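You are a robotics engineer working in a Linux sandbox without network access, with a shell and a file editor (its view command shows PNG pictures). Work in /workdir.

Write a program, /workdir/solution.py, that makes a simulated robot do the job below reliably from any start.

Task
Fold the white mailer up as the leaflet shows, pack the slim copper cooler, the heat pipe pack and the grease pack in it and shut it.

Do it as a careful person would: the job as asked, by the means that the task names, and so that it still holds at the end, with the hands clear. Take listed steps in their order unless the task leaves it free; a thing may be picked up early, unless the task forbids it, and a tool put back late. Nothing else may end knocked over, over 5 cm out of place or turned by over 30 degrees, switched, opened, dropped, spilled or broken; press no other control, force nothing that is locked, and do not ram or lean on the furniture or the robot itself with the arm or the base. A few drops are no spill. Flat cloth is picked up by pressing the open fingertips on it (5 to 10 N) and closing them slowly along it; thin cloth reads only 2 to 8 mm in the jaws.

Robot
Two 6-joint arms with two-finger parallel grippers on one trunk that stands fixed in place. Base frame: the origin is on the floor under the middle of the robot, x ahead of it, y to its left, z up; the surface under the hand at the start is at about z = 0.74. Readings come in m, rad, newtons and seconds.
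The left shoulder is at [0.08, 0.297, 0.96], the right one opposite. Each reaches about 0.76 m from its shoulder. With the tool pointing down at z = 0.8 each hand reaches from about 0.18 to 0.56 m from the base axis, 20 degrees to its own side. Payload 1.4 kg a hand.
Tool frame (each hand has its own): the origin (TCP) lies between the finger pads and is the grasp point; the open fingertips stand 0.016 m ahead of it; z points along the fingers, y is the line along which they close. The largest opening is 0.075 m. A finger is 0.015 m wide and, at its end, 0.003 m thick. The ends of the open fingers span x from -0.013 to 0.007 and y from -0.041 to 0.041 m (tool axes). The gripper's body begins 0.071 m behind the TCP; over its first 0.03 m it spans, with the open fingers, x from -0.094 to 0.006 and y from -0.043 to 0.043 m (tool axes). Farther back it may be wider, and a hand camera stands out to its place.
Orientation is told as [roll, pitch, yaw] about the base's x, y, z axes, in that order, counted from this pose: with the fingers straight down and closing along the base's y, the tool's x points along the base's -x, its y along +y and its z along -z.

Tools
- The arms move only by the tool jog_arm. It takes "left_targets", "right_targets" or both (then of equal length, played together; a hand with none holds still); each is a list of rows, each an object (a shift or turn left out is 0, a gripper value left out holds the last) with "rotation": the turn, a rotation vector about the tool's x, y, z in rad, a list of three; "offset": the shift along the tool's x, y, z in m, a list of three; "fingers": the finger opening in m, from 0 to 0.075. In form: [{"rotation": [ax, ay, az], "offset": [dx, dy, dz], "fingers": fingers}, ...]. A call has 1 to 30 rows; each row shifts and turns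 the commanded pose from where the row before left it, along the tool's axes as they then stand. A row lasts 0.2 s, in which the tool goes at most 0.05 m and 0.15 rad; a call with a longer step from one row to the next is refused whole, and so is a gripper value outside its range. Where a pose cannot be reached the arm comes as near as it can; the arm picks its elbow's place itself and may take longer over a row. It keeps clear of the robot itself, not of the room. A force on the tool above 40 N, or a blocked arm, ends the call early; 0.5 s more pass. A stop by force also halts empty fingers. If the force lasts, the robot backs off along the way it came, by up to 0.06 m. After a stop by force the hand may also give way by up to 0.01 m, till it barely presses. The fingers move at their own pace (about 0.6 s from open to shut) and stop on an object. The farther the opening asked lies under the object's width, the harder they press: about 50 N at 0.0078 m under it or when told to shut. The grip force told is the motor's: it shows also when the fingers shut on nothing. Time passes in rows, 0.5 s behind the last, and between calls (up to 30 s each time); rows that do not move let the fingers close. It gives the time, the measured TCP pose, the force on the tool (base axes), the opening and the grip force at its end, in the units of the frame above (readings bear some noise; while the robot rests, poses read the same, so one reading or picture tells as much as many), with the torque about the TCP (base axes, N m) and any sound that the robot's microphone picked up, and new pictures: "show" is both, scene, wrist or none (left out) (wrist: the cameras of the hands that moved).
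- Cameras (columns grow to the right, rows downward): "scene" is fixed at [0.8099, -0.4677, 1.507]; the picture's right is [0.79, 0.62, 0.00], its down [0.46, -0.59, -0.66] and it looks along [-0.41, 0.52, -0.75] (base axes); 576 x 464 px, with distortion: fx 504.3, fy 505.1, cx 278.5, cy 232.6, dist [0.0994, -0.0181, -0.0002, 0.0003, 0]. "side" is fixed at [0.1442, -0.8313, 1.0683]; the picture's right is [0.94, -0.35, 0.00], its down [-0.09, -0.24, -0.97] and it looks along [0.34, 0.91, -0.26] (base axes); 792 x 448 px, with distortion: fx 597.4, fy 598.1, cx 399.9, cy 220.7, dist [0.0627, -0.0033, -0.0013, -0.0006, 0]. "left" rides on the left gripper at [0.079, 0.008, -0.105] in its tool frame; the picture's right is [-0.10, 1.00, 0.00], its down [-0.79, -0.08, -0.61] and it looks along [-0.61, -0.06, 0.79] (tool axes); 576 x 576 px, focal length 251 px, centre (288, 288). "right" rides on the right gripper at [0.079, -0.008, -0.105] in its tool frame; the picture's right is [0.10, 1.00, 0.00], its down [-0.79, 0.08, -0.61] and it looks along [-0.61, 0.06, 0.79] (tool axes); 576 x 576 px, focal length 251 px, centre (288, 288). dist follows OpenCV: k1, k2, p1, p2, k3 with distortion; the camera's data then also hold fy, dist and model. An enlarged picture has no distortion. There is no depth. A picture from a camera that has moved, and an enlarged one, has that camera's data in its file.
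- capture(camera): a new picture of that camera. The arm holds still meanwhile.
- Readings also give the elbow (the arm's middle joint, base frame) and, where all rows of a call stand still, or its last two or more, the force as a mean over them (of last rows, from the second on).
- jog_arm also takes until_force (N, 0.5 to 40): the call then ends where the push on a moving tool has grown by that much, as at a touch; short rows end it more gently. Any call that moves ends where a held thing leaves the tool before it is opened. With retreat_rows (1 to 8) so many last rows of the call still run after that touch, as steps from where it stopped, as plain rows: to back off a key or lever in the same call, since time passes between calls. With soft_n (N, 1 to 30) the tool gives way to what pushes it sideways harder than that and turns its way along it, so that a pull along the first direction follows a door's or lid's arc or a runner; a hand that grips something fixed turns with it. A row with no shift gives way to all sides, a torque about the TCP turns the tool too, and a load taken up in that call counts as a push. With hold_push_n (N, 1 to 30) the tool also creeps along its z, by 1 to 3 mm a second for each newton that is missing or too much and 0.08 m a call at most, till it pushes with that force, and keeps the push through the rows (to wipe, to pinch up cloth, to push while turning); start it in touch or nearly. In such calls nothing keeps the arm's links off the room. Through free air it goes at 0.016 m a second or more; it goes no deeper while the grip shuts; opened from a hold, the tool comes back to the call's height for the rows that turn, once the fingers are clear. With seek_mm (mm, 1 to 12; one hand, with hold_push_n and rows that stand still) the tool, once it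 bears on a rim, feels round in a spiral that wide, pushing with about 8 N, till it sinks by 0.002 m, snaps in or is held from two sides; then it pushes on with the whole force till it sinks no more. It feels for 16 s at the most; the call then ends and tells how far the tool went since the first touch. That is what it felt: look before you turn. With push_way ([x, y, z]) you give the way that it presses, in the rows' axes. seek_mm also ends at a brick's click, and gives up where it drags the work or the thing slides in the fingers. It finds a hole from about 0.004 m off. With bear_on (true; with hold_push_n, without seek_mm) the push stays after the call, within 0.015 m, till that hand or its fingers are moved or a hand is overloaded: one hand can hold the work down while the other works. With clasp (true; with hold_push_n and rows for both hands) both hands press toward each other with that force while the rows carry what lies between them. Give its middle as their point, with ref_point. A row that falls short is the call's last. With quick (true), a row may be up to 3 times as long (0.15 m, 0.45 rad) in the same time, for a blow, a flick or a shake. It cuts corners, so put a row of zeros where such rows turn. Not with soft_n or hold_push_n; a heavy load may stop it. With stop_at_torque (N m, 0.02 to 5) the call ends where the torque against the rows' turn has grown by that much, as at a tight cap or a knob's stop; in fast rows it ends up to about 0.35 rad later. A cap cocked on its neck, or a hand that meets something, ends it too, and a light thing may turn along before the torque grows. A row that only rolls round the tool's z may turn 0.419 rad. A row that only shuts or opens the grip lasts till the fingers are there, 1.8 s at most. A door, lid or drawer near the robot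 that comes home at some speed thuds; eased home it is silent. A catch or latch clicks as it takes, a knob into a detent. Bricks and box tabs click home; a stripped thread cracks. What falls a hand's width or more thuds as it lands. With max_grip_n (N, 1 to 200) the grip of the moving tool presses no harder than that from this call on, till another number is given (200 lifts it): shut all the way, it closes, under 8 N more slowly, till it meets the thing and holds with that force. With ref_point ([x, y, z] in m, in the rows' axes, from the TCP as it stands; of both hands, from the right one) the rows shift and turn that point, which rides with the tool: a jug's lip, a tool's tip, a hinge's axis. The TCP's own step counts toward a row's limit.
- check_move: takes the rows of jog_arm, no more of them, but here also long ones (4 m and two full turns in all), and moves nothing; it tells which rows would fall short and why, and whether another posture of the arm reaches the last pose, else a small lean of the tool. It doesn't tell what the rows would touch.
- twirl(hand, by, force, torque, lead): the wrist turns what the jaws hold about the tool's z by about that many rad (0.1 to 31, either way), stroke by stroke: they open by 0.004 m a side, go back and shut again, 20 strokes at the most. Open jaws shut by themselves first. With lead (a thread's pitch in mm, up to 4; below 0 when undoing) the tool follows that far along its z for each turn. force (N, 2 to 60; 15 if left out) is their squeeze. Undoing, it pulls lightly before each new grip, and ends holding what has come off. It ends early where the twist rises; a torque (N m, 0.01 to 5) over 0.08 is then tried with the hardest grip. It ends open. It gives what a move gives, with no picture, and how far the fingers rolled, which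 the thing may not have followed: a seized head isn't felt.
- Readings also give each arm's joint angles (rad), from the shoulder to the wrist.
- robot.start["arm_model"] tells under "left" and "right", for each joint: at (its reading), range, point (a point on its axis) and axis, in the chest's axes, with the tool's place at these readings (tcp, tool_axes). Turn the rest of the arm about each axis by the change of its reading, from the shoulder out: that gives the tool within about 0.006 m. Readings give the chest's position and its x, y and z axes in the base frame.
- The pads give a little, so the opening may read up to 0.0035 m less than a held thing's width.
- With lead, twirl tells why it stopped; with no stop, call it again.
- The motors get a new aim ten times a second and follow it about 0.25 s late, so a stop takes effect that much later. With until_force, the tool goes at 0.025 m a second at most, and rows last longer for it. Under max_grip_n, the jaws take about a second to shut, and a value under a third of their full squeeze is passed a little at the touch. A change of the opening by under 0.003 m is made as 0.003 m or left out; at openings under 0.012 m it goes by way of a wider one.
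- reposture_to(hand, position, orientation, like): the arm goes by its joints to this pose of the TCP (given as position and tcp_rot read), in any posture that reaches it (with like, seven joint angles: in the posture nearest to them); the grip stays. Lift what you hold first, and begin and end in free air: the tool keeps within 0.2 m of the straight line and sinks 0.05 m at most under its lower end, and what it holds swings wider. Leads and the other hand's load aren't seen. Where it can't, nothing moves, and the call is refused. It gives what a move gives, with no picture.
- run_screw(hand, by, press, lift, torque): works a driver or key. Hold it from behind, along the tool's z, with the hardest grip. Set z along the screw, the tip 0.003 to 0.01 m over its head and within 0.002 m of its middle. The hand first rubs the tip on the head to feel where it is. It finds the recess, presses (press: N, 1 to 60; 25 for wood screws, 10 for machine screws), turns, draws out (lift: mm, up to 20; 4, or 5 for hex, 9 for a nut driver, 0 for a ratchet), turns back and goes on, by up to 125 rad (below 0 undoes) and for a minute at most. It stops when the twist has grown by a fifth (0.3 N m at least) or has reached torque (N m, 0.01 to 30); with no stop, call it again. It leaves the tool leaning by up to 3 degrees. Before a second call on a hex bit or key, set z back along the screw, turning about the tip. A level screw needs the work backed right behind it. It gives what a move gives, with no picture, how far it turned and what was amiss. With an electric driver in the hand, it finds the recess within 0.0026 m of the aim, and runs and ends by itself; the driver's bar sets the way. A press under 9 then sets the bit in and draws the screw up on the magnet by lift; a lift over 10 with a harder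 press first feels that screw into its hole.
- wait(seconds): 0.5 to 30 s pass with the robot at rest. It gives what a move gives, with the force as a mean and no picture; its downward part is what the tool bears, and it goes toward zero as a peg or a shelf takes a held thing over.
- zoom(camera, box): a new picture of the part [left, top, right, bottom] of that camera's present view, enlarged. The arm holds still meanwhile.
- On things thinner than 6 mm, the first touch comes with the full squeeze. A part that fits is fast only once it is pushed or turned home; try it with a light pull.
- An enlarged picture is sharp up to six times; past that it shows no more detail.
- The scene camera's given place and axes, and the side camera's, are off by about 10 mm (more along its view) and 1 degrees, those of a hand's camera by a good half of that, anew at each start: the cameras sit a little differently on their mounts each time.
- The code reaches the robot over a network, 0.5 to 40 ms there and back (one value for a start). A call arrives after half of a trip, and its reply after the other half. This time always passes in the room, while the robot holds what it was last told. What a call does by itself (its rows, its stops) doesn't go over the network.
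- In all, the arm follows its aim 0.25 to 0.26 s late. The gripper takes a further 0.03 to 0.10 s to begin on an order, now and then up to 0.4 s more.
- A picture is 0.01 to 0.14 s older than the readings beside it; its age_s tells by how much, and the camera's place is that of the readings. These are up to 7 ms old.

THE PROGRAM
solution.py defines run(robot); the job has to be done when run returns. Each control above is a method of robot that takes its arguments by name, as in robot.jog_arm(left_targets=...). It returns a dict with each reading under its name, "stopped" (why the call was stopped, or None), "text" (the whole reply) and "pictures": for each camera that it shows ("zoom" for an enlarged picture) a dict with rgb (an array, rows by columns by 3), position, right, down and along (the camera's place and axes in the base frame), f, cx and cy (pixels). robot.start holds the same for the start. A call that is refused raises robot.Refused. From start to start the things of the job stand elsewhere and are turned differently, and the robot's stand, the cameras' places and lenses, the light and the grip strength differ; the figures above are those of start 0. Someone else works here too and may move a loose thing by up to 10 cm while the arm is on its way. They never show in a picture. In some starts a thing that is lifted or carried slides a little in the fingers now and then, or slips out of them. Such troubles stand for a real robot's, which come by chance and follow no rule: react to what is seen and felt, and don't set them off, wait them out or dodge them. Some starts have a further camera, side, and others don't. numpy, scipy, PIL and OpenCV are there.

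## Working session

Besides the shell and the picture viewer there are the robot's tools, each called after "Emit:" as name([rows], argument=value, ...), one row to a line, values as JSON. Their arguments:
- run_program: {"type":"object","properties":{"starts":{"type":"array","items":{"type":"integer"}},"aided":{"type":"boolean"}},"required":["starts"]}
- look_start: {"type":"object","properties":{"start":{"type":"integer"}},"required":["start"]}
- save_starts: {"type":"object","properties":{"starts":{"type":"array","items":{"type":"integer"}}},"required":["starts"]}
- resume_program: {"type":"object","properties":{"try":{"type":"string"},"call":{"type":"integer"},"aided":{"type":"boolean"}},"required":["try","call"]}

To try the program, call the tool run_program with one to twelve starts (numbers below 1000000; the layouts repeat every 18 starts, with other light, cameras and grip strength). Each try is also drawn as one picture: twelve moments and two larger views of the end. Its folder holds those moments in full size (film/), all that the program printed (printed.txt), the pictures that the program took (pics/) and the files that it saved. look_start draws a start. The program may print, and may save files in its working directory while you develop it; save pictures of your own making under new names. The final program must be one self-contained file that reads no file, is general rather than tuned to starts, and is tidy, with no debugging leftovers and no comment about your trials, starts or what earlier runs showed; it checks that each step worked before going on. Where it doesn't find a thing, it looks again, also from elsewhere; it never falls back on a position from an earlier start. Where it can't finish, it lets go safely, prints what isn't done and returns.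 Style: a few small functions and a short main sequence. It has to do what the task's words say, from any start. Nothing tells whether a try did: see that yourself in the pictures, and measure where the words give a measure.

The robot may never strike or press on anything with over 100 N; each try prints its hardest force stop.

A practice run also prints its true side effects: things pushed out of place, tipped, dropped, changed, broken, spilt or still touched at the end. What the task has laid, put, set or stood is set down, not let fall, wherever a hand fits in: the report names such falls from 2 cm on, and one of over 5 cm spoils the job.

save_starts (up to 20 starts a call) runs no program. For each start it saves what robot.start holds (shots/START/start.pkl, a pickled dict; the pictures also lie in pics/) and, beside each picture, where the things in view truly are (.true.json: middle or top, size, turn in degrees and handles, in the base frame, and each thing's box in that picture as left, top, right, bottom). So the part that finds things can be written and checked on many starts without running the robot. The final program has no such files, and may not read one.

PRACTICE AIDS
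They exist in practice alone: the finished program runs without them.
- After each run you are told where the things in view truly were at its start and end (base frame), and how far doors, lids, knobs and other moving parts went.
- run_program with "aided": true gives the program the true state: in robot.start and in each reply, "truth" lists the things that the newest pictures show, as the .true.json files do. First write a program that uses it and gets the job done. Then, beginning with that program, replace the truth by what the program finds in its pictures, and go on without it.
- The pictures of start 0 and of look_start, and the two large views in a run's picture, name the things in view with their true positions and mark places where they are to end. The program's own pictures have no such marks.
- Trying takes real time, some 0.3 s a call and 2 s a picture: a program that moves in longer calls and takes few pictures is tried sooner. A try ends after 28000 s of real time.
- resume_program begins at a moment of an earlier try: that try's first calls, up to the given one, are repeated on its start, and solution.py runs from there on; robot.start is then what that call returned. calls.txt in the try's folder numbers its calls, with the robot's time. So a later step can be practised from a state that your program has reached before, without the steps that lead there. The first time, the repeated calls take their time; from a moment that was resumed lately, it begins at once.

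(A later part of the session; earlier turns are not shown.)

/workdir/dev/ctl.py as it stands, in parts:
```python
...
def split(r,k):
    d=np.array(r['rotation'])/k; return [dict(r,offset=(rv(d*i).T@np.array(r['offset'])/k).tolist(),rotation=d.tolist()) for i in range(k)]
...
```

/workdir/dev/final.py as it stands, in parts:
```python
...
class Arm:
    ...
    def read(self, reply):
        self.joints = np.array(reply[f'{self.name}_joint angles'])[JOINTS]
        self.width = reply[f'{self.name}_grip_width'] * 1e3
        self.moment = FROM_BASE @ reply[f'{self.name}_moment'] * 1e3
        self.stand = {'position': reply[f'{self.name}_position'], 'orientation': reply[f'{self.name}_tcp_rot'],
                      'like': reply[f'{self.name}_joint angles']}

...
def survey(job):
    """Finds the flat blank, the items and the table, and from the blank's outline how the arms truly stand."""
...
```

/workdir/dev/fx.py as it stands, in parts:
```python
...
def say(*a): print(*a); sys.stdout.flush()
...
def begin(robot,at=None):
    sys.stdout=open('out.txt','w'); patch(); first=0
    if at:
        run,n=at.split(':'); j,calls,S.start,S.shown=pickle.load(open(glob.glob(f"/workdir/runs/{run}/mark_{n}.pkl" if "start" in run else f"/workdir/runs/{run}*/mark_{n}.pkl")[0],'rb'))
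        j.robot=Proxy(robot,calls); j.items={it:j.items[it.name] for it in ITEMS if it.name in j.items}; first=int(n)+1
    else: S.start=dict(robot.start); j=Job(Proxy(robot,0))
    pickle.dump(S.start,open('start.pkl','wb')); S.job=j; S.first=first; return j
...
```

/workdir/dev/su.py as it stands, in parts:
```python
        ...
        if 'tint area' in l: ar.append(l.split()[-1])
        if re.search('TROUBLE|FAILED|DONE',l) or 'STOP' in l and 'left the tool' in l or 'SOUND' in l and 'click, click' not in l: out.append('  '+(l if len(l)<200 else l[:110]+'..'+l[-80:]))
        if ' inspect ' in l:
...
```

```bash
cd /workdir/dev; sed -i "s/'TROUBLE|FAILED|DONE'/'TROUBLE|FAILED|DONE|SHORT|REAIM'/" su.py
cat > /workdir/solution.py <<'E'
import sys; sys.path.insert(0,'/workdir/dev')
from fx import *
def run(robot):
    job=begin(robot,'')
    class Cut:
        n=0; start=robot.start; Refused=robot.Refused
        def __getattr__(s,k):
            f=getattr(robot,k)
            if k!='jog_arm': return f
            def g(**a):
                s.n+=1
                if s.n%7==3:
                    r=dict(f(**{k:(v[:max(1,len(v)//2)] if k.endswith('targets') else v) for k,v in a.items()}))
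                    if s.n!=10: r['text']+='\nhand out of reach (injected)'
                    return r
                return f(**a)
            return g
    job.robot.r=Cut()
    survey(job)
    say('DONE')
E
python - <<'E'
import ast,re
s=open('/workdir/dev/final.py').read()
print([ (i+1,len(l)) for i,l in enumerate(s.split('\n')) if len(l)>120])
t=ast.parse(s)
names=set()
for n in ast.walk(t):
    if isinstance(n,(ast.FunctionDef,ast.ClassDef)): names.add(n.name)
for n in t.body:
    if isinstance(n,ast.Assign):
        for x in ast.walk(n.targets[0]):
            if isinstance(x,ast.Name): names.add(x.id)
    if isinstance(n,(ast.Import,ast.ImportFrom)):
        for a in n.names: names.add(a.asname or a.name)
print([n for n in names if len(re.findall(r'\b'+n+r'\b',s))<2])
print([l for l in s.split('\n') if '#' in l and '----' not in l])
E
```

```text
[]
['__getitem__', '__setitem__']
["# The errors of an arm: its joints' zeros, its base's shift and tilt, its camera's shift and turn.", "# A pose puts the fingertip that is `finger` off the tool's middle at the point, pushing there with the force.", "# An item's tint rises from 0 to 1 with its red and blue, as reckoned against those of the mat.", "# Looks of the right hand, mirrored for the left: the fingertip's x, y and z, then lean, tilt and roll.", "# Balls that enclose the gripper and its camera (tool axes), and the near top corner of the robot's cross beam (y, z).", "# The way in which the lid comes down: its fold, the flap's fold, the finger's gap from the flap and its push."]
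```

Emit:
run_program(starts=[1018], aided=true)

```text
start 1018: the program ran to its end; ended at 42 s after 66 calls; force stops 0; side effects: none; picture: runs/135_start1018/film.png
truly, at the start (base frame, m): white mailer middle [0.441, 0.051, 0.741], turned -139.0 degrees; slim copper cooler middle [0.525, 0.319, 0.748], turned 169.0 degrees; white mailer inside top [0.443, 0.048, 0.743], turned -139.0 degrees; heat pipe pack middle [0.5, -0.34, 0.748], turned -53.0 degrees; grease pack middle [0.369, 0.236, 0.748], turned 60.0 degrees; white mailer right wall top middle [0.317, -0.058, 0.741], turned to -0.0 degrees (shut 90.0, open 0.0); white mailer right inner wall middle [0.289, -0.082, 0.741], turned to 0.0 degrees (shut 90.0, open 0.0); white mailer right outer wall middle [0.345, -0.033, 0.741], turned to -0.0 degrees (shut 90.0, open 0.0); white mailer right back ear middle [0.413, -0.092, 0.741], turned to 0.0 degrees (shut 90.0, open 0.0); white mailer right front ear middle [0.295, 0.042, 0.741], turned to -0.0 degrees (shut 90.0, open 0.0); white mailer right lid wing middle [0.479, -0.155, 0.741], turned to 0.0 degrees (shut 90.0, open 0.0); white mailer back wall middle [0.5, -0.017, 0.741], turned to -0.0 degrees (shut 90.0, open 0.0); white mailer front wall middle [0.381, 0.119, 0.741], turned to 0.0 degrees (shut 90.0, open 0.0); white mailer lid middle [0.559, -0.084, 0.741], turned to -0.0 degrees (shut 90.0, open 0.0); white mailer left front ear middle [0.468, 0.194, 0.741], turned to -0.0 degrees (shut 90.0, open 0.0); white mailer left back ear middle [0.586, 0.06, 0.741], turned to 0.0 degrees (shut 90.0, open 0.0)
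truly, at the end (base frame, m): white mailer middle [0.441, 0.051, 0.741], turned -139.0 degrees; slim copper cooler middle [0.525, 0.319, 0.748], turned 169.0 degrees; white mailer inside top [0.443, 0.048, 0.743], turned -139.0 degrees; heat pipe pack middle [0.5, -0.34, 0.748], turned -53.0 degrees; grease pack middle [0.369, 0.236, 0.748], turned 60.0 degrees; white mailer front wall middle [0.381, 0.119, 0.741], turned to 0.0 degrees (shut 90.0, open 0.0); white mailer right back ear middle [0.413, -0.092, 0.741], turned to 0.0 degrees (shut 90.0, open 0.0); white mailer right lid wing middle [0.479, -0.155, 0.741], turned to 0.0 degrees (shut 90.0, open 0.0); white mailer left front ear middle [0.468, 0.194, 0.741], turned to -0.0 degrees (shut 90.0, open 0.0); white mailer right wall top middle [0.317, -0.058, 0.741], turned to -0.0 degrees (shut 90.0, open 0.0); white mailer right outer wall middle [0.345, -0.033, 0.741], turned to -0.0 degrees (shut 90.0, open 0.0); white mailer right inner wall middle [0.289, -0.082, 0.741], turned to 0.0 degrees (shut 90.0, open 0.0); white mailer right front ear middle [0.295, 0.042, 0.741], turned to -0.0 degrees (shut 90.0, open 0.0); white mailer left outer wall middle [0.536, 0.135, 0.741], turned to -0.0 degrees (shut 90.0, open 0.0); white mailer back wall middle [0.5, -0.017, 0.741], turned to -0.0 degrees (shut 90.0, open 0.0); white mailer lid middle [0.559, -0.084, 0.741], turned to -0.0 degrees (shut 90.0, open 0.0)
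truly, parts that move: white mailer right wall top turns from 90 (shut) to 0 (open) degrees: -0 at the start, -0 to -0 on the way, -0 at the end; white mailer right inner wall turns from 90 (shut) to 0 (open) degrees: 0 at the start, 0 to 0 on the way, 0 at the end; white mailer right outer wall turns from 90 (shut) to 0 (open) degrees: -0 at the start, -0 to -0 on the way, -0 at the end; white mailer right back ear turns from 90 (shut) to 0 (open) degrees: 0 at the start, 0 to 0 on the way, 0 at the end; white mailer right front ear turns from 90 (shut) to 0 (open) degrees: -0 at the start, -0 to -0 on the way, -0 at the end; white mailer right lid wing turns from 90 (shut) to 0 (open) degrees: 0 at the start, 0 to 0 on the way, 0 at the end; white mailer back wall turns from 90 (shut) to 0 (open) degrees: -0 at the start, -0 to -0 on the way, -0 at the end; white mailer front wall turns from 90 (shut) to 0 (open) degrees: 0 at the start, 0 to 0 on the way, 0 at the end
```

```bash
cd /workdir/runs; d=$(ls -d 1[3-9][0-9]_* | tail -1); echo $d; cut -c1-200 $d/out.txt; cat $d/printed.txt | head
```

```text
135_start1018
   SHORT ['hand out of reach (injected)'] <survey:876 tour:843>
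   REAIM right [array([-19.3,   1.7,   1.7,  -2. , -14. , -18.1])] <survey:876 tour:843 aim_anew:423>
   REAIM left [array([-19.4,   1.8,   1.8,  -2.2, -13.8, -18.1])] <survey:876 tour:843 aim_anew:423>
   REAIM right [array([ 2.3,  2.1,  2.3,  9.8, -7.5, -7.2])] <survey:876 tour:844 look:830 aim_anew:423>
   REAIM left [array([ 2.4,  2.1,  2.7,  8.7, -7.3, -6.8])] <survey:876 tour:844 look:830 aim_anew:423>
   find slim c v8 s=0.88 [-320.  529.   80.] err [-1.  4.  1.]
   find heat p v8 s=0.70 [337.  503.5  37. ] err [-3.   3.5  0. ]
   find grease v8 s=0.69 [-238.   372.5  150. ] err [-2.   3.5 -0. ]
DONE
```

```bash
cd /workdir; cp dev/final.py solution.py; cp dev/final.py dev/old/final_136.py; python -c "import solution; print('ok')"
```

```text
ok
```

Emit:
run_program(starts=[1026,1027,1028,1029,1030,1031,1032,1033,1034,1035])

```text
start 1026: the program ran to its end; ended at 1185 s after 1209 calls; force stops 0; side effects: none; picture: runs/136_start1026/film.png
truly, at the start (base frame, m): white mailer middle [0.306, 0.029, 0.741], turned -98.0 degrees; slim copper cooler middle [0.273, 0.392, 0.748], turned -37.0 degrees; white mailer inside top [0.31, 0.028, 0.743], turned -98.0 degrees; heat pipe pack middle [0.433, -0.296, 0.748], turned 123.0 degrees; grease pack middle [0.486, 0.25, 0.748], turned -15.0 degrees; white mailer right outer wall middle [0.287, -0.097, 0.741], turned to -0.0 degrees (shut 90.0, open 0.0); white mailer right front ear middle [0.201, -0.072, 0.741], turned to -0.0 degrees (shut 90.0, open 0.0); white mailer left inner wall middle [0.335, 0.228, 0.741], turned to 0.0 degrees (shut 90.0, open 0.0); white mailer right wall top middle [0.282, -0.134, 0.741], turned to 0.0 degrees (shut 90.0, open 0.0); white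 mailer front wall middle [0.217, 0.042, 0.741], turned to 0.0 degrees (shut 90.0, open 0.0); white mailer left wall top middle [0.33, 0.192, 0.741], turned to 0.0 degrees (shut 90.0, open 0.0); white mailer right inner wall middle [0.277, -0.171, 0.741], turned to 0.0 degrees (shut 90.0, open 0.0); white mailer right back ear middle [0.377, -0.098, 0.741], turned to 0.0 degrees (shut 90.0, open 0.0); white mailer back wall middle [0.396, 0.015, 0.741], turned to -0.0 degrees (shut 90.0, open 0.0); white mailer left outer wall middle [0.325, 0.155, 0.741], turned to -0.0 degrees (shut 90.0, open 0.0); white mailer left back ear middle [0.411, 0.13, 0.741], turned to 0.0 degrees (shut 90.0, open 0.0)
truly, at the end (base frame, m): white mailer middle [0.361, 0.006, 0.741], turned -92.0 degrees; slim copper cooler middle [0.356, 0.013, 0.751], turned -91.0 degrees; white mailer inside top [0.365, 0.006, 0.743], turned -92.0 degrees; heat pipe pack middle [0.351, 0.001, 0.767], turned -91.0 degrees; grease pack middle [0.348, 0.007, 0.783], turned -92.0 degrees; white mailer left wall top middle [0.363, 0.096, 0.809], turned to 93.1 degrees (shut 90.0, open 0.0); white mailer right wall top middle [0.358, -0.084, 0.809], turned to 93.1 degrees (shut 90.0, open 0.0); white mailer left front ear middle [0.331, 0.097, 0.774], turned to 89.5 degrees (shut 90.0, open 0.0); white mailer left lid wing middle [0.365, 0.086, 0.782], turned to 94.2 degrees (shut 90.0, open 0.0); white mailer left outer wall middle [0.363, 0.099, 0.776], turned to 89.6 degrees (shut 90.0, open 0.0); white mailer right lid wing middle [0.36, -0.075, 0.782], turned to 92.6 degrees (shut 90.0, open 0.0); white mailer right front ear middle [0.326, -0.083, 0.774], turned to 89.5 degrees (shut 90.0, open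 0.0); white mailer left inner wall middle [0.363, 0.092, 0.776], turned to 86.3 degrees (shut 90.0, open 0.0); white mailer right outer wall middle [0.358, -0.088, 0.776], turned to 89.6 degrees (shut 90.0, open 0.0); white mailer right inner wall middle [0.358, -0.081, 0.776], turned to 86.3 degrees (shut 90.0, open 0.0); white mailer lid middle [0.361, 0.006, 0.807], turned to 91.5 degrees (shut 90.0, open 0.0)
truly, parts that move: white mailer right outer wall turns from 90 (shut) to 0 (open) degrees: -0 at the start, -0.1 to 90.4 on the way, 89.6 at the end; white mailer right front ear turns from 90 (shut) to 0 (open) degrees: -0 at the start, -66.3 to 150.4 on the way, 89.5 at the end; white mailer left inner wall turns from 90 (shut) to 0 (open) degrees: 0 at the start, 0 to 110 on the way, 86.3 at the end; white mailer right wall top turns from 90 (shut) to 0 (open) degrees: 0 at the start, -0.2 to 99.6 on the way, 93.1 at the end; white mailer front wall turns from 90 (shut) to 0 (open) degrees: 0 at the start, 0 to 157.6 on the way, 89.4 at the end; white mailer left wall top turns from 90 (shut) to 0 (open) degrees: 0 at the start, -0.1 to 99.2 on the way, 93.1 at the end; white mailer right inner wall turns from 90 (shut) to 0 (open) degrees: 0 at the start, 0 to 111.1 on the way, 86.3 at the end; white mailer right back ear turns from 90 (shut) to 0 (open) degrees: 0 at the start, 0 to 158.9 on the way, 89.5 at the end

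start 1027: the program ran to its end; ended at 1101 s after 1093 calls; force stops 0; side effects: none; picture: runs/136_start1027/film.png
truly, at the start (base frame, m): white mailer middle [0.445, 0.072, 0.741], turned -66.0 degrees; slim copper cooler middle [0.456, 0.494, 0.748], turned 56.0 degrees; white mailer inside top [0.449, 0.073, 0.743], turned -66.0 degrees; heat pipe pack middle [0.628, -0.268, 0.748], turned 1.0 degrees; grease pack middle [0.463, 0.38, 0.748], turned 34.0 degrees; white mailer left inner wall middle [0.363, 0.256, 0.741], turned to 0.0 degrees (shut 90.0, open 0.0); white mailer front wall middle [0.363, 0.035, 0.741], turned to 0.0 degrees (shut 90.0, open 0.0); white mailer left wall top middle [0.378, 0.222, 0.741], turned to 0.0 degrees (shut 90.0, open 0.0); white mailer right front ear middle [0.411, -0.07, 0.741], turned to -0.0 degrees (shut 90.0, open 0.0); white mailer left outer wall middle [0.393, 0.188, 0.741], turned to -0.0 degrees (shut 90.0, open 0.0); white mailer left back ear middle [0.48, 0.213, 0.741], turned to 0.0 degrees (shut 90.0, open 0.0); white mailer left front ear middle [0.317, 0.14, 0.741], turned to -0.0 degrees (shut 90.0, open 0.0); white mailer right outer wall middle [0.497, -0.045, 0.741], turned to -0.0 degrees (shut 90.0, open 0.0); white mailer left lid wing middle [0.565, 0.243, 0.741], turned to 0.0 degrees (shut 90.0, open 0.0); white mailer right wall top middle [0.513, -0.079, 0.741], turned to 0.0 degrees (shut 90.0, open 0.0); white mailer right inner wall middle [0.528, -0.112, 0.741], turned to 0.0 degrees (shut 90.0, open 0.0)
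truly, at the end (base frame, m): white mailer middle [0.364, -0.004, 0.741], turned -95.0 degrees; slim copper cooler middle [0.361, 0.002, 0.751], turned -96.0 degrees; white mailer inside top [0.368, -0.004, 0.743], turned -95.0 degrees; heat pipe pack middle [0.354, -0.007, 0.767], turned 85.0 degrees; grease pack middle [0.353, -0.003, 0.783], turned -96.0 degrees; white mailer right wall top middle [0.355, -0.093, 0.809], turned to 93.2 degrees (shut 90.0, open 0.0); white mailer left wall top middle [0.372, 0.086, 0.809], turned to 93.3 degrees (shut 90.0, open 0.0); white mailer right lid wing middle [0.358, -0.084, 0.782], turned to 92.9 degrees (shut 90.0, open 0.0); white mailer right front ear middle [0.324, -0.09, 0.774], turned to 89.5 degrees (shut 90.0, open 0.0); white mailer right outer wall middle [0.355, -0.097, 0.776], turned to 89.6 degrees (shut 90.0, open 0.0); white mailer left front ear middle [0.34, 0.089, 0.774], turned to 89.5 degrees (shut 90.0, open 0.0); white mailer right inner wall middle [0.356, -0.09, 0.776], turned to 86.2 degrees (shut 90.0, open 0.0); white mailer left lid wing middle [0.373, 0.076, 0.782], turned to 94.4 degrees (shut 90.0, open 0.0); white mailer left outer wall middle [0.372, 0.09, 0.776], turned to 89.6 degrees (shut 90.0, open 0.0); white mailer left inner wall middle [0.372, 0.082, 0.776], turned to 86.1 degrees (shut 90.0, open 0.0); white mailer right back ear middle [0.386, -0.096, 0.774], turned to 89.5 degrees (shut 90.0, open 0.0)
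truly, parts that move: white mailer left inner wall turns from 90 (shut) to 0 (open) degrees: 0 at the start, 0 to 111.8 on the way, 86.1 at the end; white mailer front wall turns from 90 (shut) to 0 (open) degrees: 0 at the start, 0 to 158.1 on the way, 89.4 at the end; white mailer left wall top turns from 90 (shut) to 0 (open) degrees: 0 at the start, -0.1 to 99.2 on the way, 93.3 at the end; white mailer right front ear turns from 90 (shut) to 0 (open) degrees: -0 at the start, -68 to 149.5 on the way, 89.5 at the end; white mailer left outer wall turns from 90 (shut) to 0 (open) degrees: -0 at the start, -0.1 to 90.4 on the way, 89.6 at the end; white mailer left back ear turns from 90 (shut) to 0 (open) degrees: 0 at the start, 0 to 159 on the way, 89.5 at the end; white mailer left front ear turns from 90 (shut) to 0 (open) degrees: -0 at the start, -68 to 149.2 on the way, 89.5 at the end; white mailer right outer wall turns from 90 (shut) to 0 (open) degrees: -0 at the start, -0.1 to 90.4 on the way, 89.6 at the end

start 1028: the program ran to its end; ended at 1209 s after 1198 calls; force stops 0; side effects: none; picture: runs/136_start1028/film.png
truly, at the start (base frame, m): white mailer middle [0.361, 0.12, 0.741], turned -117.0 degrees; slim copper cooler middle [0.249, 0.358, 0.748], turned -173.0 degrees; white mailer inside top [0.365, 0.118, 0.743], turned -117.0 degrees; heat pipe pack middle [0.463, -0.206, 0.748], turned -147.0 degrees; grease pack middle [0.441, 0.445, 0.748], turned -70.0 degrees; white mailer right wall top middle [0.287, -0.027, 0.741], turned to 0.0 degrees (shut 90.0, open 0.0); white mailer right outer wall middle [0.304, 0.006, 0.741], turned to -0.0 degrees (shut 90.0, open 0.0); white mailer right inner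 wall middle [0.271, -0.06, 0.741], turned to 0.0 degrees (shut 90.0, open 0.0); white mailer right front ear middle [0.23, 0.057, 0.741], turned to -0.0 degrees (shut 90.0, open 0.0); white mailer left front ear middle [0.333, 0.263, 0.741], turned to -0.0 degrees (shut 90.0, open 0.0); white mailer right back ear middle [0.389, -0.023, 0.741], turned to 0.0 degrees (shut 90.0, open 0.0); white mailer front wall middle [0.28, 0.16, 0.741], turned to 0.0 degrees (shut 90.0, open 0.0); white mailer left outer wall middle [0.418, 0.234, 0.741], turned to -0.0 degrees (shut 90.0, open 0.0); white mailer left wall top middle [0.435, 0.267, 0.741], turned to 0.0 degrees (shut 90.0, open 0.0); white mailer back wall middle [0.442, 0.079, 0.741], turned to -0.0 degrees (shut 90.0, open 0.0); white mailer right lid wing middle [0.473, -0.056, 0.741], turned to 0.0 degrees (shut 90.0, open 0.0)
truly, at the end (base frame, m): white mailer middle [0.377, 0.0, 0.741], turned -92.0 degrees; slim copper cooler middle [0.373, 0.002, 0.751], turned 89.0 degrees; white mailer inside top [0.381, 0.0, 0.743], turned -92.0 degrees; heat pipe pack middle [0.368, -0.006, 0.767], turned -92.0 degrees; grease pack middle [0.367, 0.008, 0.783], turned 88.0 degrees; white mailer right wall top middle [0.374, -0.09, 0.809], turned to 93.1 degrees (shut 90.0, open 0.0); white mailer left wall top middle [0.379, 0.09, 0.809], turned to 93.1 degrees (shut 90.0, open 0.0); white mailer left front ear middle [0.347, 0.091, 0.774], turned to 89.5 degrees (shut 90.0, open 0.0); white mailer left lid wing middle [0.381, 0.081, 0.782], turned to 93.4 degrees (shut 90.0, open 0.0); white mailer right lid wing middle [0.376, -0.08, 0.782], turned to 94.1 degrees (shut 90.0, open 0.0); white mailer right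 front ear middle [0.342, -0.089, 0.774], turned to 89.5 degrees (shut 90.0, open 0.0); white mailer left outer wall middle [0.379, 0.094, 0.776], turned to 89.6 degrees (shut 90.0, open 0.0); white mailer right outer wall middle [0.374, -0.093, 0.776], turned to 89.6 degrees (shut 90.0, open 0.0); white mailer left inner wall middle [0.379, 0.087, 0.776], turned to 86.3 degrees (shut 90.0, open 0.0); white mailer right inner wall middle [0.374, -0.086, 0.776], turned to 86.3 degrees (shut 90.0, open 0.0); white mailer lid middle [0.377, 0.0, 0.807], turned to 91.5 degrees (shut 90.0, open 0.0)
truly, parts that move: white mailer right wall top turns from 90 (shut) to 0 (open) degrees: 0 at the start, -0.1 to 99.4 on the way, 93.1 at the end; white mailer right outer wall turns from 90 (shut) to 0 (open) degrees: -0 at the start, -0.1 to 90.4 on the way, 89.6 at the end; white mailer right inner wall turns from 90 (shut) to 0 (open) degrees: 0 at the start, 0 to 109.6 on the way, 86.3 at the end; white mailer right front ear turns from 90 (shut) to 0 (open) degrees: -0 at the start, -68.1 to 151.5 on the way, 89.5 at the end; white mailer left front ear turns from 90 (shut) to 0 (open) degrees: -0 at the start, -68.1 to 149.3 on the way, 89.5 at the end; white mailer right back ear turns from 90 (shut) to 0 (open) degrees: 0 at the start, 0 to 155.4 on the way, 89.5 at the end; white mailer front wall turns from 90 (shut) to 0 (open) degrees: 0 at the start, 0 to 158.1 on the way, 89.4 at the end; white mailer left outer wall turns from 90 (shut) to 0 (open) degrees: -0 at the start, -0.2 to 90.4 on the way, 89.6 at the end

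start 1029: the program ran to its end; ended at 160 s after 190 calls; force stops 0; side effects: none; picture: runs/136_start1029/film.png
truly, at the start (base frame, m): white mailer middle [0.456, -0.01, 0.741], turned -116.0 degrees; slim copper cooler middle [0.63, 0.434, 0.748], turned 148.0 degrees; white mailer inside top [0.46, -0.012, 0.743], turned -116.0 degrees; heat pipe pack middle [0.641, -0.262, 0.748], turned -97.0 degrees; grease pack middle [0.441, 0.235, 0.748], turned -49.0 degrees; white mailer left front ear middle [0.427, 0.132, 0.741], turned to -0.0 degrees (shut 90.0, open 0.0); white mailer front wall middle [0.375, 0.029, 0.741], turned to 0.0 degrees (shut 90.0, open 0.0); white mailer left wall top middle [0.528, 0.138, 0.741], turned to 0.0 degrees (shut 90.0, open 0.0); white mailer left outer wall middle [0.512, 0.104, 0.741], turned to -0.0 degrees (shut 90.0, open 0.0); white mailer left inner wall middle [0.545, 0.171, 0.741], turned to 0.0 degrees (shut 90.0, open 0.0); white mailer right front ear middle [0.326, -0.075, 0.741], turned to -0.0 degrees (shut 90.0, open 0.0); white mailer right inner wall middle [0.368, -0.192, 0.741], turned to 0.0 degrees (shut 90.0, open 0.0); white mailer left back ear middle [0.587, 0.054, 0.741], turned to 0.0 degrees (shut 90.0, open 0.0); white mailer right wall top middle [0.384, -0.158, 0.741], turned to 0.0 degrees (shut 90.0, open 0.0); white mailer back wall middle [0.538, -0.05, 0.741], turned to -0.0 degrees (shut 90.0, open 0.0); white mailer right outer wall middle [0.401, -0.125, 0.741], turned to -0.0 degrees (shut 90.0, open 0.0)
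truly, at the end (base frame, m): white mailer middle [0.456, -0.01, 0.741], turned -116.0 degrees; slim copper cooler middle [0.63, 0.434, 0.748], turned 148.0 degrees; white mailer inside top [0.46, -0.012, 0.743], turned -116.0 degrees; heat pipe pack middle [0.641, -0.262, 0.748], turned -97.0 degrees; grease pack middle [0.441, 0.235, 0.748], turned -49.0 degrees; white mailer right inner wall middle [0.368, -0.192, 0.741], turned to 0.0 degrees (shut 90.0, open 0.0); white mailer right wall top middle [0.384, -0.158, 0.741], turned to 0.0 degrees (shut 90.0, open 0.0); white mailer right outer wall middle [0.401, -0.125, 0.741], turned to -0.0 degrees (shut 90.0, open 0.0); white mailer left front ear middle [0.427, 0.132, 0.741], turned to -0.0 degrees (shut 90.0, open 0.0); white mailer right back ear middle [0.486, -0.153, 0.741], turned to 0.0 degrees (shut 90.0, open 0.0); white mailer right front ear middle [0.326, -0.075, 0.741], turned to -0.0 degrees (shut 90.0, open 0.0); white mailer right lid wing middle [0.571, -0.185, 0.741], turned to 0.0 degrees (shut 90.0, open 0.0); white mailer left inner wall middle [0.545, 0.171, 0.741], turned to 0.0 degrees (shut 90.0, open 0.0); white mailer left wall top middle [0.528, 0.138, 0.741], turned to 0.0 degrees (shut 90.0, open 0.0); white mailer left outer wall middle [0.512, 0.104, 0.741], turned to -0.0 degrees (shut 90.0, open 0.0); white mailer front wall middle [0.375, 0.029, 0.741], turned to 0.0 degrees (shut 90.0, open 0.0)
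truly, parts that move: white mailer left front ear turns from 90 (shut) to 0 (open) degrees: -0 at the start, -0 to -0 on the way, -0 at the end; white mailer front wall turns from 90 (shut) to 0 (open) degrees: 0 at the start, 0 to 0 on the way, 0 at the end; white mailer left wall top turns from 90 (shut) to 0 (open) degrees: 0 at the start, 0 to 0 on the way, 0 at the end; white mailer left outer wall turns from 90 (shut) to 0 (open) degrees: -0 at the start, -0 to -0 on the way, -0 at the end; white mailer left inner wall turns from 90 (shut) to 0 (open) degrees: 0 at the start, 0 to 0 on the way, 0 at the end; white mailer right front ear turns from 90 (shut) to 0 (open) degrees: -0 at the start, -0 to -0 on the way, -0 at the end; white mailer right inner wall turns from 90 (shut) to 0 (open) degrees: 0 at the start, 0 to 0 on the way, 0 at the end; white mailer left back ear turns from 90 (shut) to 0 (open) degrees: 0 at the start, 0 to 0 on the way, 0 at the end
Gave up: the mailer was not found. Not done: bring the blank within reach, fold the right back ear, fold the left back ear, loosen the right side, loosen the left side, fold the front wall, fold the right front ear, fold the left front ear, set the front wall upright, fold the back wall and the right side, fold the left side, fold the right wing, fold the left wing, fold the flap, pack the slim copper cooler, pack the heat pipe pack, pack the grease pack, shut the lid.

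start 1030: the program ran to its end; ended at 1167 s after 1164 calls; force stops 0; side effects: none; picture: runs/136_start1030/film.png
truly, at the start (base frame, m): white mailer middle [0.359, 0.013, 0.741], turned -90.0 degrees; slim copper cooler middle [0.464, 0.322, 0.748], turned 128.0 degrees; white mailer inside top [0.363, 0.013, 0.743], turned -90.0 degrees; heat pipe pack middle [0.448, -0.297, 0.748], turned -32.0 degrees; grease pack middle [0.633, 0.233, 0.748], turned -173.0 degrees; white mailer right outer wall middle [0.358, -0.115, 0.741], turned to -0.0 degrees (shut 90.0, open 0.0); white mailer right front ear middle [0.269, -0.101, 0.741], turned to -0.0 degrees (shut 90.0, open 0.0); white mailer right wall top middle [0.358, -0.152, 0.741], turned to 0.0 degrees (shut 90.0, open 0.0); white mailer right inner wall middle [0.358, -0.189, 0.741], turned to 0.0 degrees (shut 90.0, open 0.0); white mailer front wall middle [0.269, 0.014, 0.741], turned to 0.0 degrees (shut 90.0, open 0.0); white mailer right back ear middle [0.448, -0.103, 0.741], turned to 0.0 degrees (shut 90.0, open 0.0); white mailer back wall middle [0.45, 0.012, 0.741], turned to -0.0 degrees (shut 90.0, open 0.0); white mailer right lid wing middle [0.538, -0.096, 0.741], turned to 0.0 degrees (shut 90.0, open 0.0); white mailer left front ear middle [0.271, 0.129, 0.741], turned to -0.0 degrees (shut 90.0, open 0.0); white mailer left outer wall middle [0.361, 0.14, 0.741], turned to -0.0 degrees (shut 90.0, open 0.0); white mailer lid middle [0.539, 0.011, 0.741], turned to -0.0 degrees (shut 90.0, open 0.0)
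truly, at the end (base frame, m): white mailer middle [0.374, -0.012, 0.741], turned -90.0 degrees; slim copper cooler middle [0.37, -0.012, 0.751], turned 90.0 degrees; white mailer inside top [0.378, -0.012, 0.743], turned -90.0 degrees; heat pipe pack middle [0.363, -0.02, 0.767], turned 91.0 degrees; grease pack middle [0.361, -0.007, 0.783], turned 90.0 degrees; white mailer right wall top middle [0.374, -0.102, 0.809], turned to 93.5 degrees (shut 90.0, open 0.0); white mailer left wall top middle [0.374, 0.078, 0.809], turned to 93.5 degrees (shut 90.0, open 0.0); white mailer right lid wing middle [0.376, -0.092, 0.782], turned to 93.9 degrees (shut 90.0, open 0.0); white mailer right front ear middle [0.342, -0.102, 0.774], turned to 89.5 degrees (shut 90.0, open 0.0); white mailer right outer wall middle [0.374, -0.106, 0.776], turned to 89.6 degrees (shut 90.0, open 0.0); white mailer right inner wall middle [0.374, -0.098, 0.776], turned to 85.9 degrees (shut 90.0, open 0.0); white mailer left front ear middle [0.342, 0.078, 0.774], turned to 89.5 degrees (shut 90.0, open 0.0); white mailer left lid wing middle [0.376, 0.068, 0.782], turned to 93.8 degrees (shut 90.0, open 0.0); white mailer lid middle [0.374, -0.012, 0.807], turned to 91.5 degrees (shut 90.0, open 0.0); white mailer left outer wall middle [0.374, 0.081, 0.776], turned to 89.6 degrees (shut 90.0, open 0.0); white mailer left inner wall middle [0.374, 0.074, 0.776], turned to 85.9 degrees (shut 90.0, open 0.0)
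truly, parts that move: white mailer right outer wall turns from 90 (shut) to 0 (open) degrees: -0 at the start, -0 to 90.4 on the way, 89.6 at the end; white mailer right front ear turns from 90 (shut) to 0 (open) degrees: -0 at the start, -69.7 to 150.6 on the way, 89.5 at the end; white mailer right wall top turns from 90 (shut) to 0 (open) degrees: 0 at the start, -0.2 to 98.7 on the way, 93.5 at the end; white mailer right inner wall turns from 90 (shut) to 0 (open) degrees: 0 at the start, 0 to 109.3 on the way, 85.9 at the end; white mailer front wall turns from 90 (shut) to 0 (open) degrees: 0 at the start, 0 to 158.6 on the way, 89.4 at the end; white mailer right back ear turns from 90 (shut) to 0 (open) degrees: 0 at the start, 0 to 157.6 on the way, 89.5 at the end; white mailer back wall turns from 90 (shut) to 0 (open) degrees: -0 at the start, -1.3 to 91.1 on the way, 90.9 at the end; white mailer right lid wing turns from 90 (shut) to 0 (open) degrees: 0 at the start, -0.7 to 157.3 on the way, 93.9 at the end

start 1031: the program ran to its end; ended at 1167 s after 1133 calls; force stops 0; side effects: none; picture: runs/136_start1031/film.png
truly, at the start (base frame, m): white mailer middle [0.392, 0.032, 0.741], turned -93.0 degrees; slim copper cooler middle [0.448, 0.376, 0.748], turned 29.0 degrees; white mailer inside top [0.396, 0.032, 0.743], turned -93.0 degrees; heat pipe pack middle [0.497, -0.26, 0.748], turned 36.0 degrees; grease pack middle [0.65, 0.385, 0.748], turned -63.0 degrees; white mailer left inner wall middle [0.401, 0.233, 0.741], turned to 0.0 degrees (shut 90.0, open 0.0); white mailer left wall top middle [0.4, 0.197, 0.741], turned to 0.0 degrees (shut 90.0, open 0.0); white mailer left front ear middle [0.308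, 0.151, 0.741], turned to -0.0 degrees (shut 90.0, open 0.0); white mailer left outer wall middle [0.398, 0.159, 0.741], turned to -0.0 degrees (shut 90.0, open 0.0); white mailer left back ear middle [0.486, 0.143, 0.741], turned to 0.0 degrees (shut 90.0, open 0.0); white mailer front wall middle [0.301, 0.036, 0.741], turned to 0.0 degrees (shut 90.0, open 0.0); white mailer right inner wall middle [0.382, -0.169, 0.741], turned to 0.0 degrees (shut 90.0, open 0.0); white mailer left lid wing middle [0.576, 0.13, 0.741], turned to 0.0 degrees (shut 90.0, open 0.0); white mailer back wall middle [0.482, 0.028, 0.741], turned to -0.0 degrees (shut 90.0, open 0.0); white mailer right wall top middle [0.384, -0.133, 0.741], turned to 0.0 degrees (shut 90.0, open 0.0); white mailer right outer wall middle [0.385, -0.095, 0.741], turned to -0.0 degrees (shut 90.0, open 0.0)
truly, at the end (base frame, m): white mailer middle [0.358, -0.002, 0.741], turned -95.0 degrees; slim copper cooler middle [0.354, 0.002, 0.751], turned -95.0 degrees; white mailer inside top [0.362, -0.002, 0.743], turned -95.0 degrees; heat pipe pack middle [0.345, -0.006, 0.767], turned 87.0 degrees; grease pack middle [0.344, -0.001, 0.783], turned -93.0 degrees; white mailer left wall top middle [0.365, 0.088, 0.809], turned to 92.5 degrees (shut 90.0, open 0.0); white mailer right wall top middle [0.35, -0.092, 0.809], turned to 93.2 degrees (shut 90.0, open 0.0); white mailer left front ear middle [0.334, 0.09, 0.774], turned to 89.5 degrees (shut 90.0, open 0.0); white mailer left lid wing middle [0.366, 0.078, 0.782], turned to 93.9 degrees (shut 90.0, open 0.0); white mailer right lid wing middle [0.353, -0.082, 0.782], turned to 94.0 degrees (shut 90.0, open 0.0); white mailer left outer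 wall middle [0.366, 0.091, 0.776], turned to 89.6 degrees (shut 90.0, open 0.0); white mailer left inner wall middle [0.365, 0.084, 0.776], turned to 86.9 degrees (shut 90.0, open 0.0); white mailer right outer wall middle [0.35, -0.095, 0.776], turned to 89.6 degrees (shut 90.0, open 0.0); white mailer right front ear middle [0.319, -0.089, 0.774], turned to 89.5 degrees (shut 90.0, open 0.0); white mailer right inner wall middle [0.351, -0.088, 0.776], turned to 86.2 degrees (shut 90.0, open 0.0); white mailer lid middle [0.358, -0.002, 0.807], turned to 91.5 degrees (shut 90.0, open 0.0)
truly, parts that move: white mailer left inner wall turns from 90 (shut) to 0 (open) degrees: 0 at the start, 0 to 110.4 on the way, 86.9 at the end; white mailer left wall top turns from 90 (shut) to 0 (open) degrees: 0 at the start, -0.1 to 99.4 on the way, 92.5 at the end; white mailer left front ear turns from 90 (shut) to 0 (open) degrees: -0 at the start, -69.7 to 148 on the way, 89.5 at the end; white mailer left outer wall turns from 90 (shut) to 0 (open) degrees: -0 at the start, -0.1 to 90.4 on the way, 89.6 at the end; white mailer left back ear turns from 90 (shut) to 0 (open) degrees: 0 at the start, 0 to 156 on the way, 89.5 at the end; white mailer front wall turns from 90 (shut) to 0 (open) degrees: 0 at the start, 0 to 158.6 on the way, 89.4 at the end; white mailer right inner wall turns from 90 (shut) to 0 (open) degrees: 0 at the start, 0 to 110 on the way, 86.2 at the end; white mailer left lid wing turns from 90 (shut) to 0 (open) degrees: 0 at the start, -2.2 to 156.9 on the way, 93.9 at the end

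start 1032: the program ran to its end; ended at 1083 s after 1089 calls; force stops 0; side effects: none; picture: runs/136_start1032/film.png
truly, at the start (base frame, m): white mailer middle [0.31, -0.023, 0.741], turned -90.0 degrees; slim copper cooler middle [0.554, 0.188, 0.748], turned -9.0 degrees; white mailer inside top [0.314, -0.023, 0.743], turned -90.0 degrees; heat pipe pack middle [0.398, -0.367, 0.748], turned 46.0 degrees; grease pack middle [0.473, 0.328, 0.748], turned 173.0 degrees; white mailer right front ear middle [0.221, -0.138, 0.741], turned to -0.0 degrees (shut 90.0, open 0.0); white mailer right outer wall middle [0.311, -0.15, 0.741], turned to -0.0 degrees (shut 90.0, open 0.0); white mailer front wall middle [0.22, -0.023, 0.741], turned to 0.0 degrees (shut 90.0, open 0.0); white mailer right wall top middle [0.311, -0.188, 0.741], turned to 0.0 degrees (shut 90.0, open 0.0); white mailer right inner wall middle [0.311, -0.224, 0.741], turned to 0.0 degrees (shut 90.0, open 0.0); white mailer right back ear middle [0.4, -0.138, 0.741], turned to 0.0 degrees (shut 90.0, open 0.0); white mailer back wall middle [0.401, -0.023, 0.741], turned to -0.0 degrees (shut 90.0, open 0.0); white mailer left front ear middle [0.221, 0.092, 0.741], turned to -0.0 degrees (shut 90.0, open 0.0); white mailer left outer wall middle [0.31, 0.105, 0.741], turned to -0.0 degrees (shut 90.0, open 0.0); white mailer right lid wing middle [0.49, -0.13, 0.741], turned to 0.0 degrees (shut 90.0, open 0.0); white mailer left back ear middle [0.399, 0.093, 0.741], turned to 0.0 degrees (shut 90.0, open 0.0)
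truly, at the end (base frame, m): white mailer middle [0.37, 0.001, 0.741], turned -92.0 degrees; slim copper cooler middle [0.366, 0.003, 0.751], turned -93.0 degrees; white mailer inside top [0.374, 0.001, 0.743], turned -92.0 degrees; heat pipe pack middle [0.359, 0.001, 0.767], turned 89.0 degrees; grease pack middle [0.359, 0.0, 0.783], turned 88.0 degrees; white mailer right wall top middle [0.367, -0.089, 0.809], turned to 93.0 degrees (shut 90.0, open 0.0); white mailer left wall top middle [0.373, 0.091, 0.809], turned to 93.1 degrees (shut 90.0, open 0.0); white mailer right lid wing middle [0.369, -0.08, 0.782], turned to 93.3 degrees (shut 90.0, open 0.0); white mailer right front ear middle [0.335, -0.088, 0.774], turned to 89.5 degrees (shut 90.0, open 0.0); white mailer right outer wall middle [0.367, -0.093, 0.776], turned to 89.6 degrees (shut 90.0, open 0.0); white mailer right inner wall middle [0.367, -0.085, 0.776], turned to 86.3 degrees (shut 90.0, open 0.0); white mailer left front ear middle [0.341, 0.092, 0.774], turned to 89.5 degrees (shut 90.0, open 0.0); white mailer left lid wing middle [0.374, 0.081, 0.782], turned to 94.7 degrees (shut 90.0, open 0.0); white mailer left outer wall middle [0.373, 0.094, 0.776], turned to 89.6 degrees (shut 90.0, open 0.0); white mailer left inner wall middle [0.373, 0.087, 0.776], turned to 86.3 degrees (shut 90.0, open 0.0); white mailer lid middle [0.37, 0.001, 0.807], turned to 91.5 degrees (shut 90.0, open 0.0)
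truly, parts that move: white mailer right front ear turns from 90 (shut) to 0 (open) degrees: -0 at the start, -63.5 to 149.6 on the way, 89.5 at the end; white mailer right outer wall turns from 90 (shut) to 0 (open) degrees: -0 at the start, -0 to 90.4 on the way, 89.6 at the end; white mailer front wall turns from 90 (shut) to 0 (open) degrees: 0 at the start, 0 to 156.7 on the way, 89.4 at the end; white mailer right wall top turns from 90 (shut) to 0 (open) degrees: 0 at the start, -0.4 to 99.1 on the way, 93 at the end; white mailer right inner wall turns from 90 (shut) to 0 (open) degrees: 0 at the start, 0 to 110.2 on the way, 86.3 at the end; white mailer right back ear turns from 90 (shut) to 0 (open) degrees: 0 at the start, 0 to 155.7 on the way, 89.5 at the end; white mailer back wall turns from 90 (shut) to 0 (open) degrees: -0 at the start, -0.1 to 91.1 on the way, 90.9 at the end; white mailer left front ear turns from 90 (shut) to 0 (open) degrees: -0 at the start, -63.5 to 148.4 on the way, 89.5 at the end

start 1033: the program ran to its end; ended at 1183 s after 1165 calls; force stops 0; side effects: none; picture: runs/136_start1033/film.png
truly, at the start (base frame, m): white mailer middle [0.42, -0.009, 0.741], turned -144.0 degrees; slim copper cooler middle [0.383, 0.181, 0.748], turned 0.0 degrees; white mailer inside top [0.423, -0.012, 0.743], turned -144.0 degrees; heat pipe pack middle [0.46, -0.437, 0.748], turned -154.0 degrees; grease pack middle [0.464, 0.262, 0.748], turned -36.0 degrees; white mailer right wall top middle [0.287, -0.106, 0.741], turned to 0.0 degrees (shut 90.0, open 0.0); white mailer right outer wall middle [0.317, -0.084, 0.741], turned to -0.0 degrees (shut 90.0, open 0.0); white mailer right inner wall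 middle [0.257, -0.127, 0.741], turned to 0.0 degrees (shut 90.0, open 0.0); white mailer front wall middle [0.367, 0.064, 0.741], turned to 0.0 degrees (shut 90.0, open 0.0); white mailer right back ear middle [0.379, -0.149, 0.741], turned to 0.0 degrees (shut 90.0, open 0.0); white mailer right front ear middle [0.275, -0.004, 0.741], turned to -0.0 degrees (shut 90.0, open 0.0); white mailer left front ear middle [0.461, 0.131, 0.741], turned to -0.0 degrees (shut 90.0, open 0.0); white mailer right lid wing middle [0.438, -0.217, 0.741], turned to 0.0 degrees (shut 90.0, open 0.0); white mailer back wall middle [0.473, -0.083, 0.741], turned to -0.0 degrees (shut 90.0, open 0.0); white mailer left outer wall middle [0.524, 0.066, 0.741], turned to -0.0 degrees (shut 90.0, open 0.0); white mailer lid middle [0.525, -0.155, 0.741], turned to -0.0 degrees (shut 90.0, open 0.0)
truly, at the end (base frame, m): white mailer middle [0.357, 0.002, 0.741], turned -91.0 degrees; slim copper cooler middle [0.352, 0.0, 0.751], turned -92.0 degrees; white mailer inside top [0.361, 0.002, 0.743], turned -91.0 degrees; heat pipe pack middle [0.343, 0.001, 0.767], turned -90.0 degrees; grease pack middle [0.342, 0.008, 0.783], turned -92.0 degrees; white mailer right wall top middle [0.355, -0.088, 0.809], turned to 93.3 degrees (shut 90.0, open 0.0); white mailer left wall top middle [0.359, 0.092, 0.809], turned to 93.2 degrees (shut 90.0, open 0.0); white mailer right lid wing middle [0.356, -0.079, 0.782], turned to 92.7 degrees (shut 90.0, open 0.0); white mailer left front ear middle [0.327, 0.093, 0.774], turned to 89.5 degrees (shut 90.0, open 0.0); white mailer right front ear middle [0.323, -0.087, 0.774], turned to 89.5 degrees (shut 90.0, open 0.0); white mailer left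 lid wing middle [0.36, 0.082, 0.782], turned to 94.3 degrees (shut 90.0, open 0.0); white mailer right outer wall middle [0.354, -0.091, 0.776], turned to 89.6 degrees (shut 90.0, open 0.0); white mailer left outer wall middle [0.359, 0.096, 0.776], turned to 89.6 degrees (shut 90.0, open 0.0); white mailer right inner wall middle [0.355, -0.084, 0.776], turned to 86.1 degrees (shut 90.0, open 0.0); white mailer left inner wall middle [0.358, 0.089, 0.776], turned to 86.2 degrees (shut 90.0, open 0.0); white mailer right back ear middle [0.385, -0.089, 0.774], turned to 89.5 degrees (shut 90.0, open 0.0)
truly, parts that move: white mailer right wall top turns from 90 (shut) to 0 (open) degrees: 0 at the start, -0.1 to 99.3 on the way, 93.3 at the end; white mailer right outer wall turns from 90 (shut) to 0 (open) degrees: -0 at the start, -0.1 to 90.4 on the way, 89.6 at the end; white mailer right inner wall turns from 90 (shut) to 0 (open) degrees: 0 at the start, 0 to 110.8 on the way, 86.1 at the end; white mailer front wall turns from 90 (shut) to 0 (open) degrees: 0 at the start, 0 to 158.1 on the way, 89.4 at the end; white mailer right back ear turns from 90 (shut) to 0 (open) degrees: 0 at the start, 0 to 159.2 on the way, 89.5 at the end; white mailer right front ear turns from 90 (shut) to 0 (open) degrees: -0 at the start, -68 to 149.3 on the way, 89.5 at the end; white mailer left front ear turns from 90 (shut) to 0 (open) degrees: -0 at the start, -68 to 148.4 on the way, 89.5 at the end; white mailer right lid wing turns from 90 (shut) to 0 (open) degrees: 0 at the start, -0.5 to 155 on the way, 92.7 at the end

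start 1034: the program ran to its end; ended at 1129 s after 1106 calls; force stops 0; side effects: none; picture: runs/136_start1034/film.png
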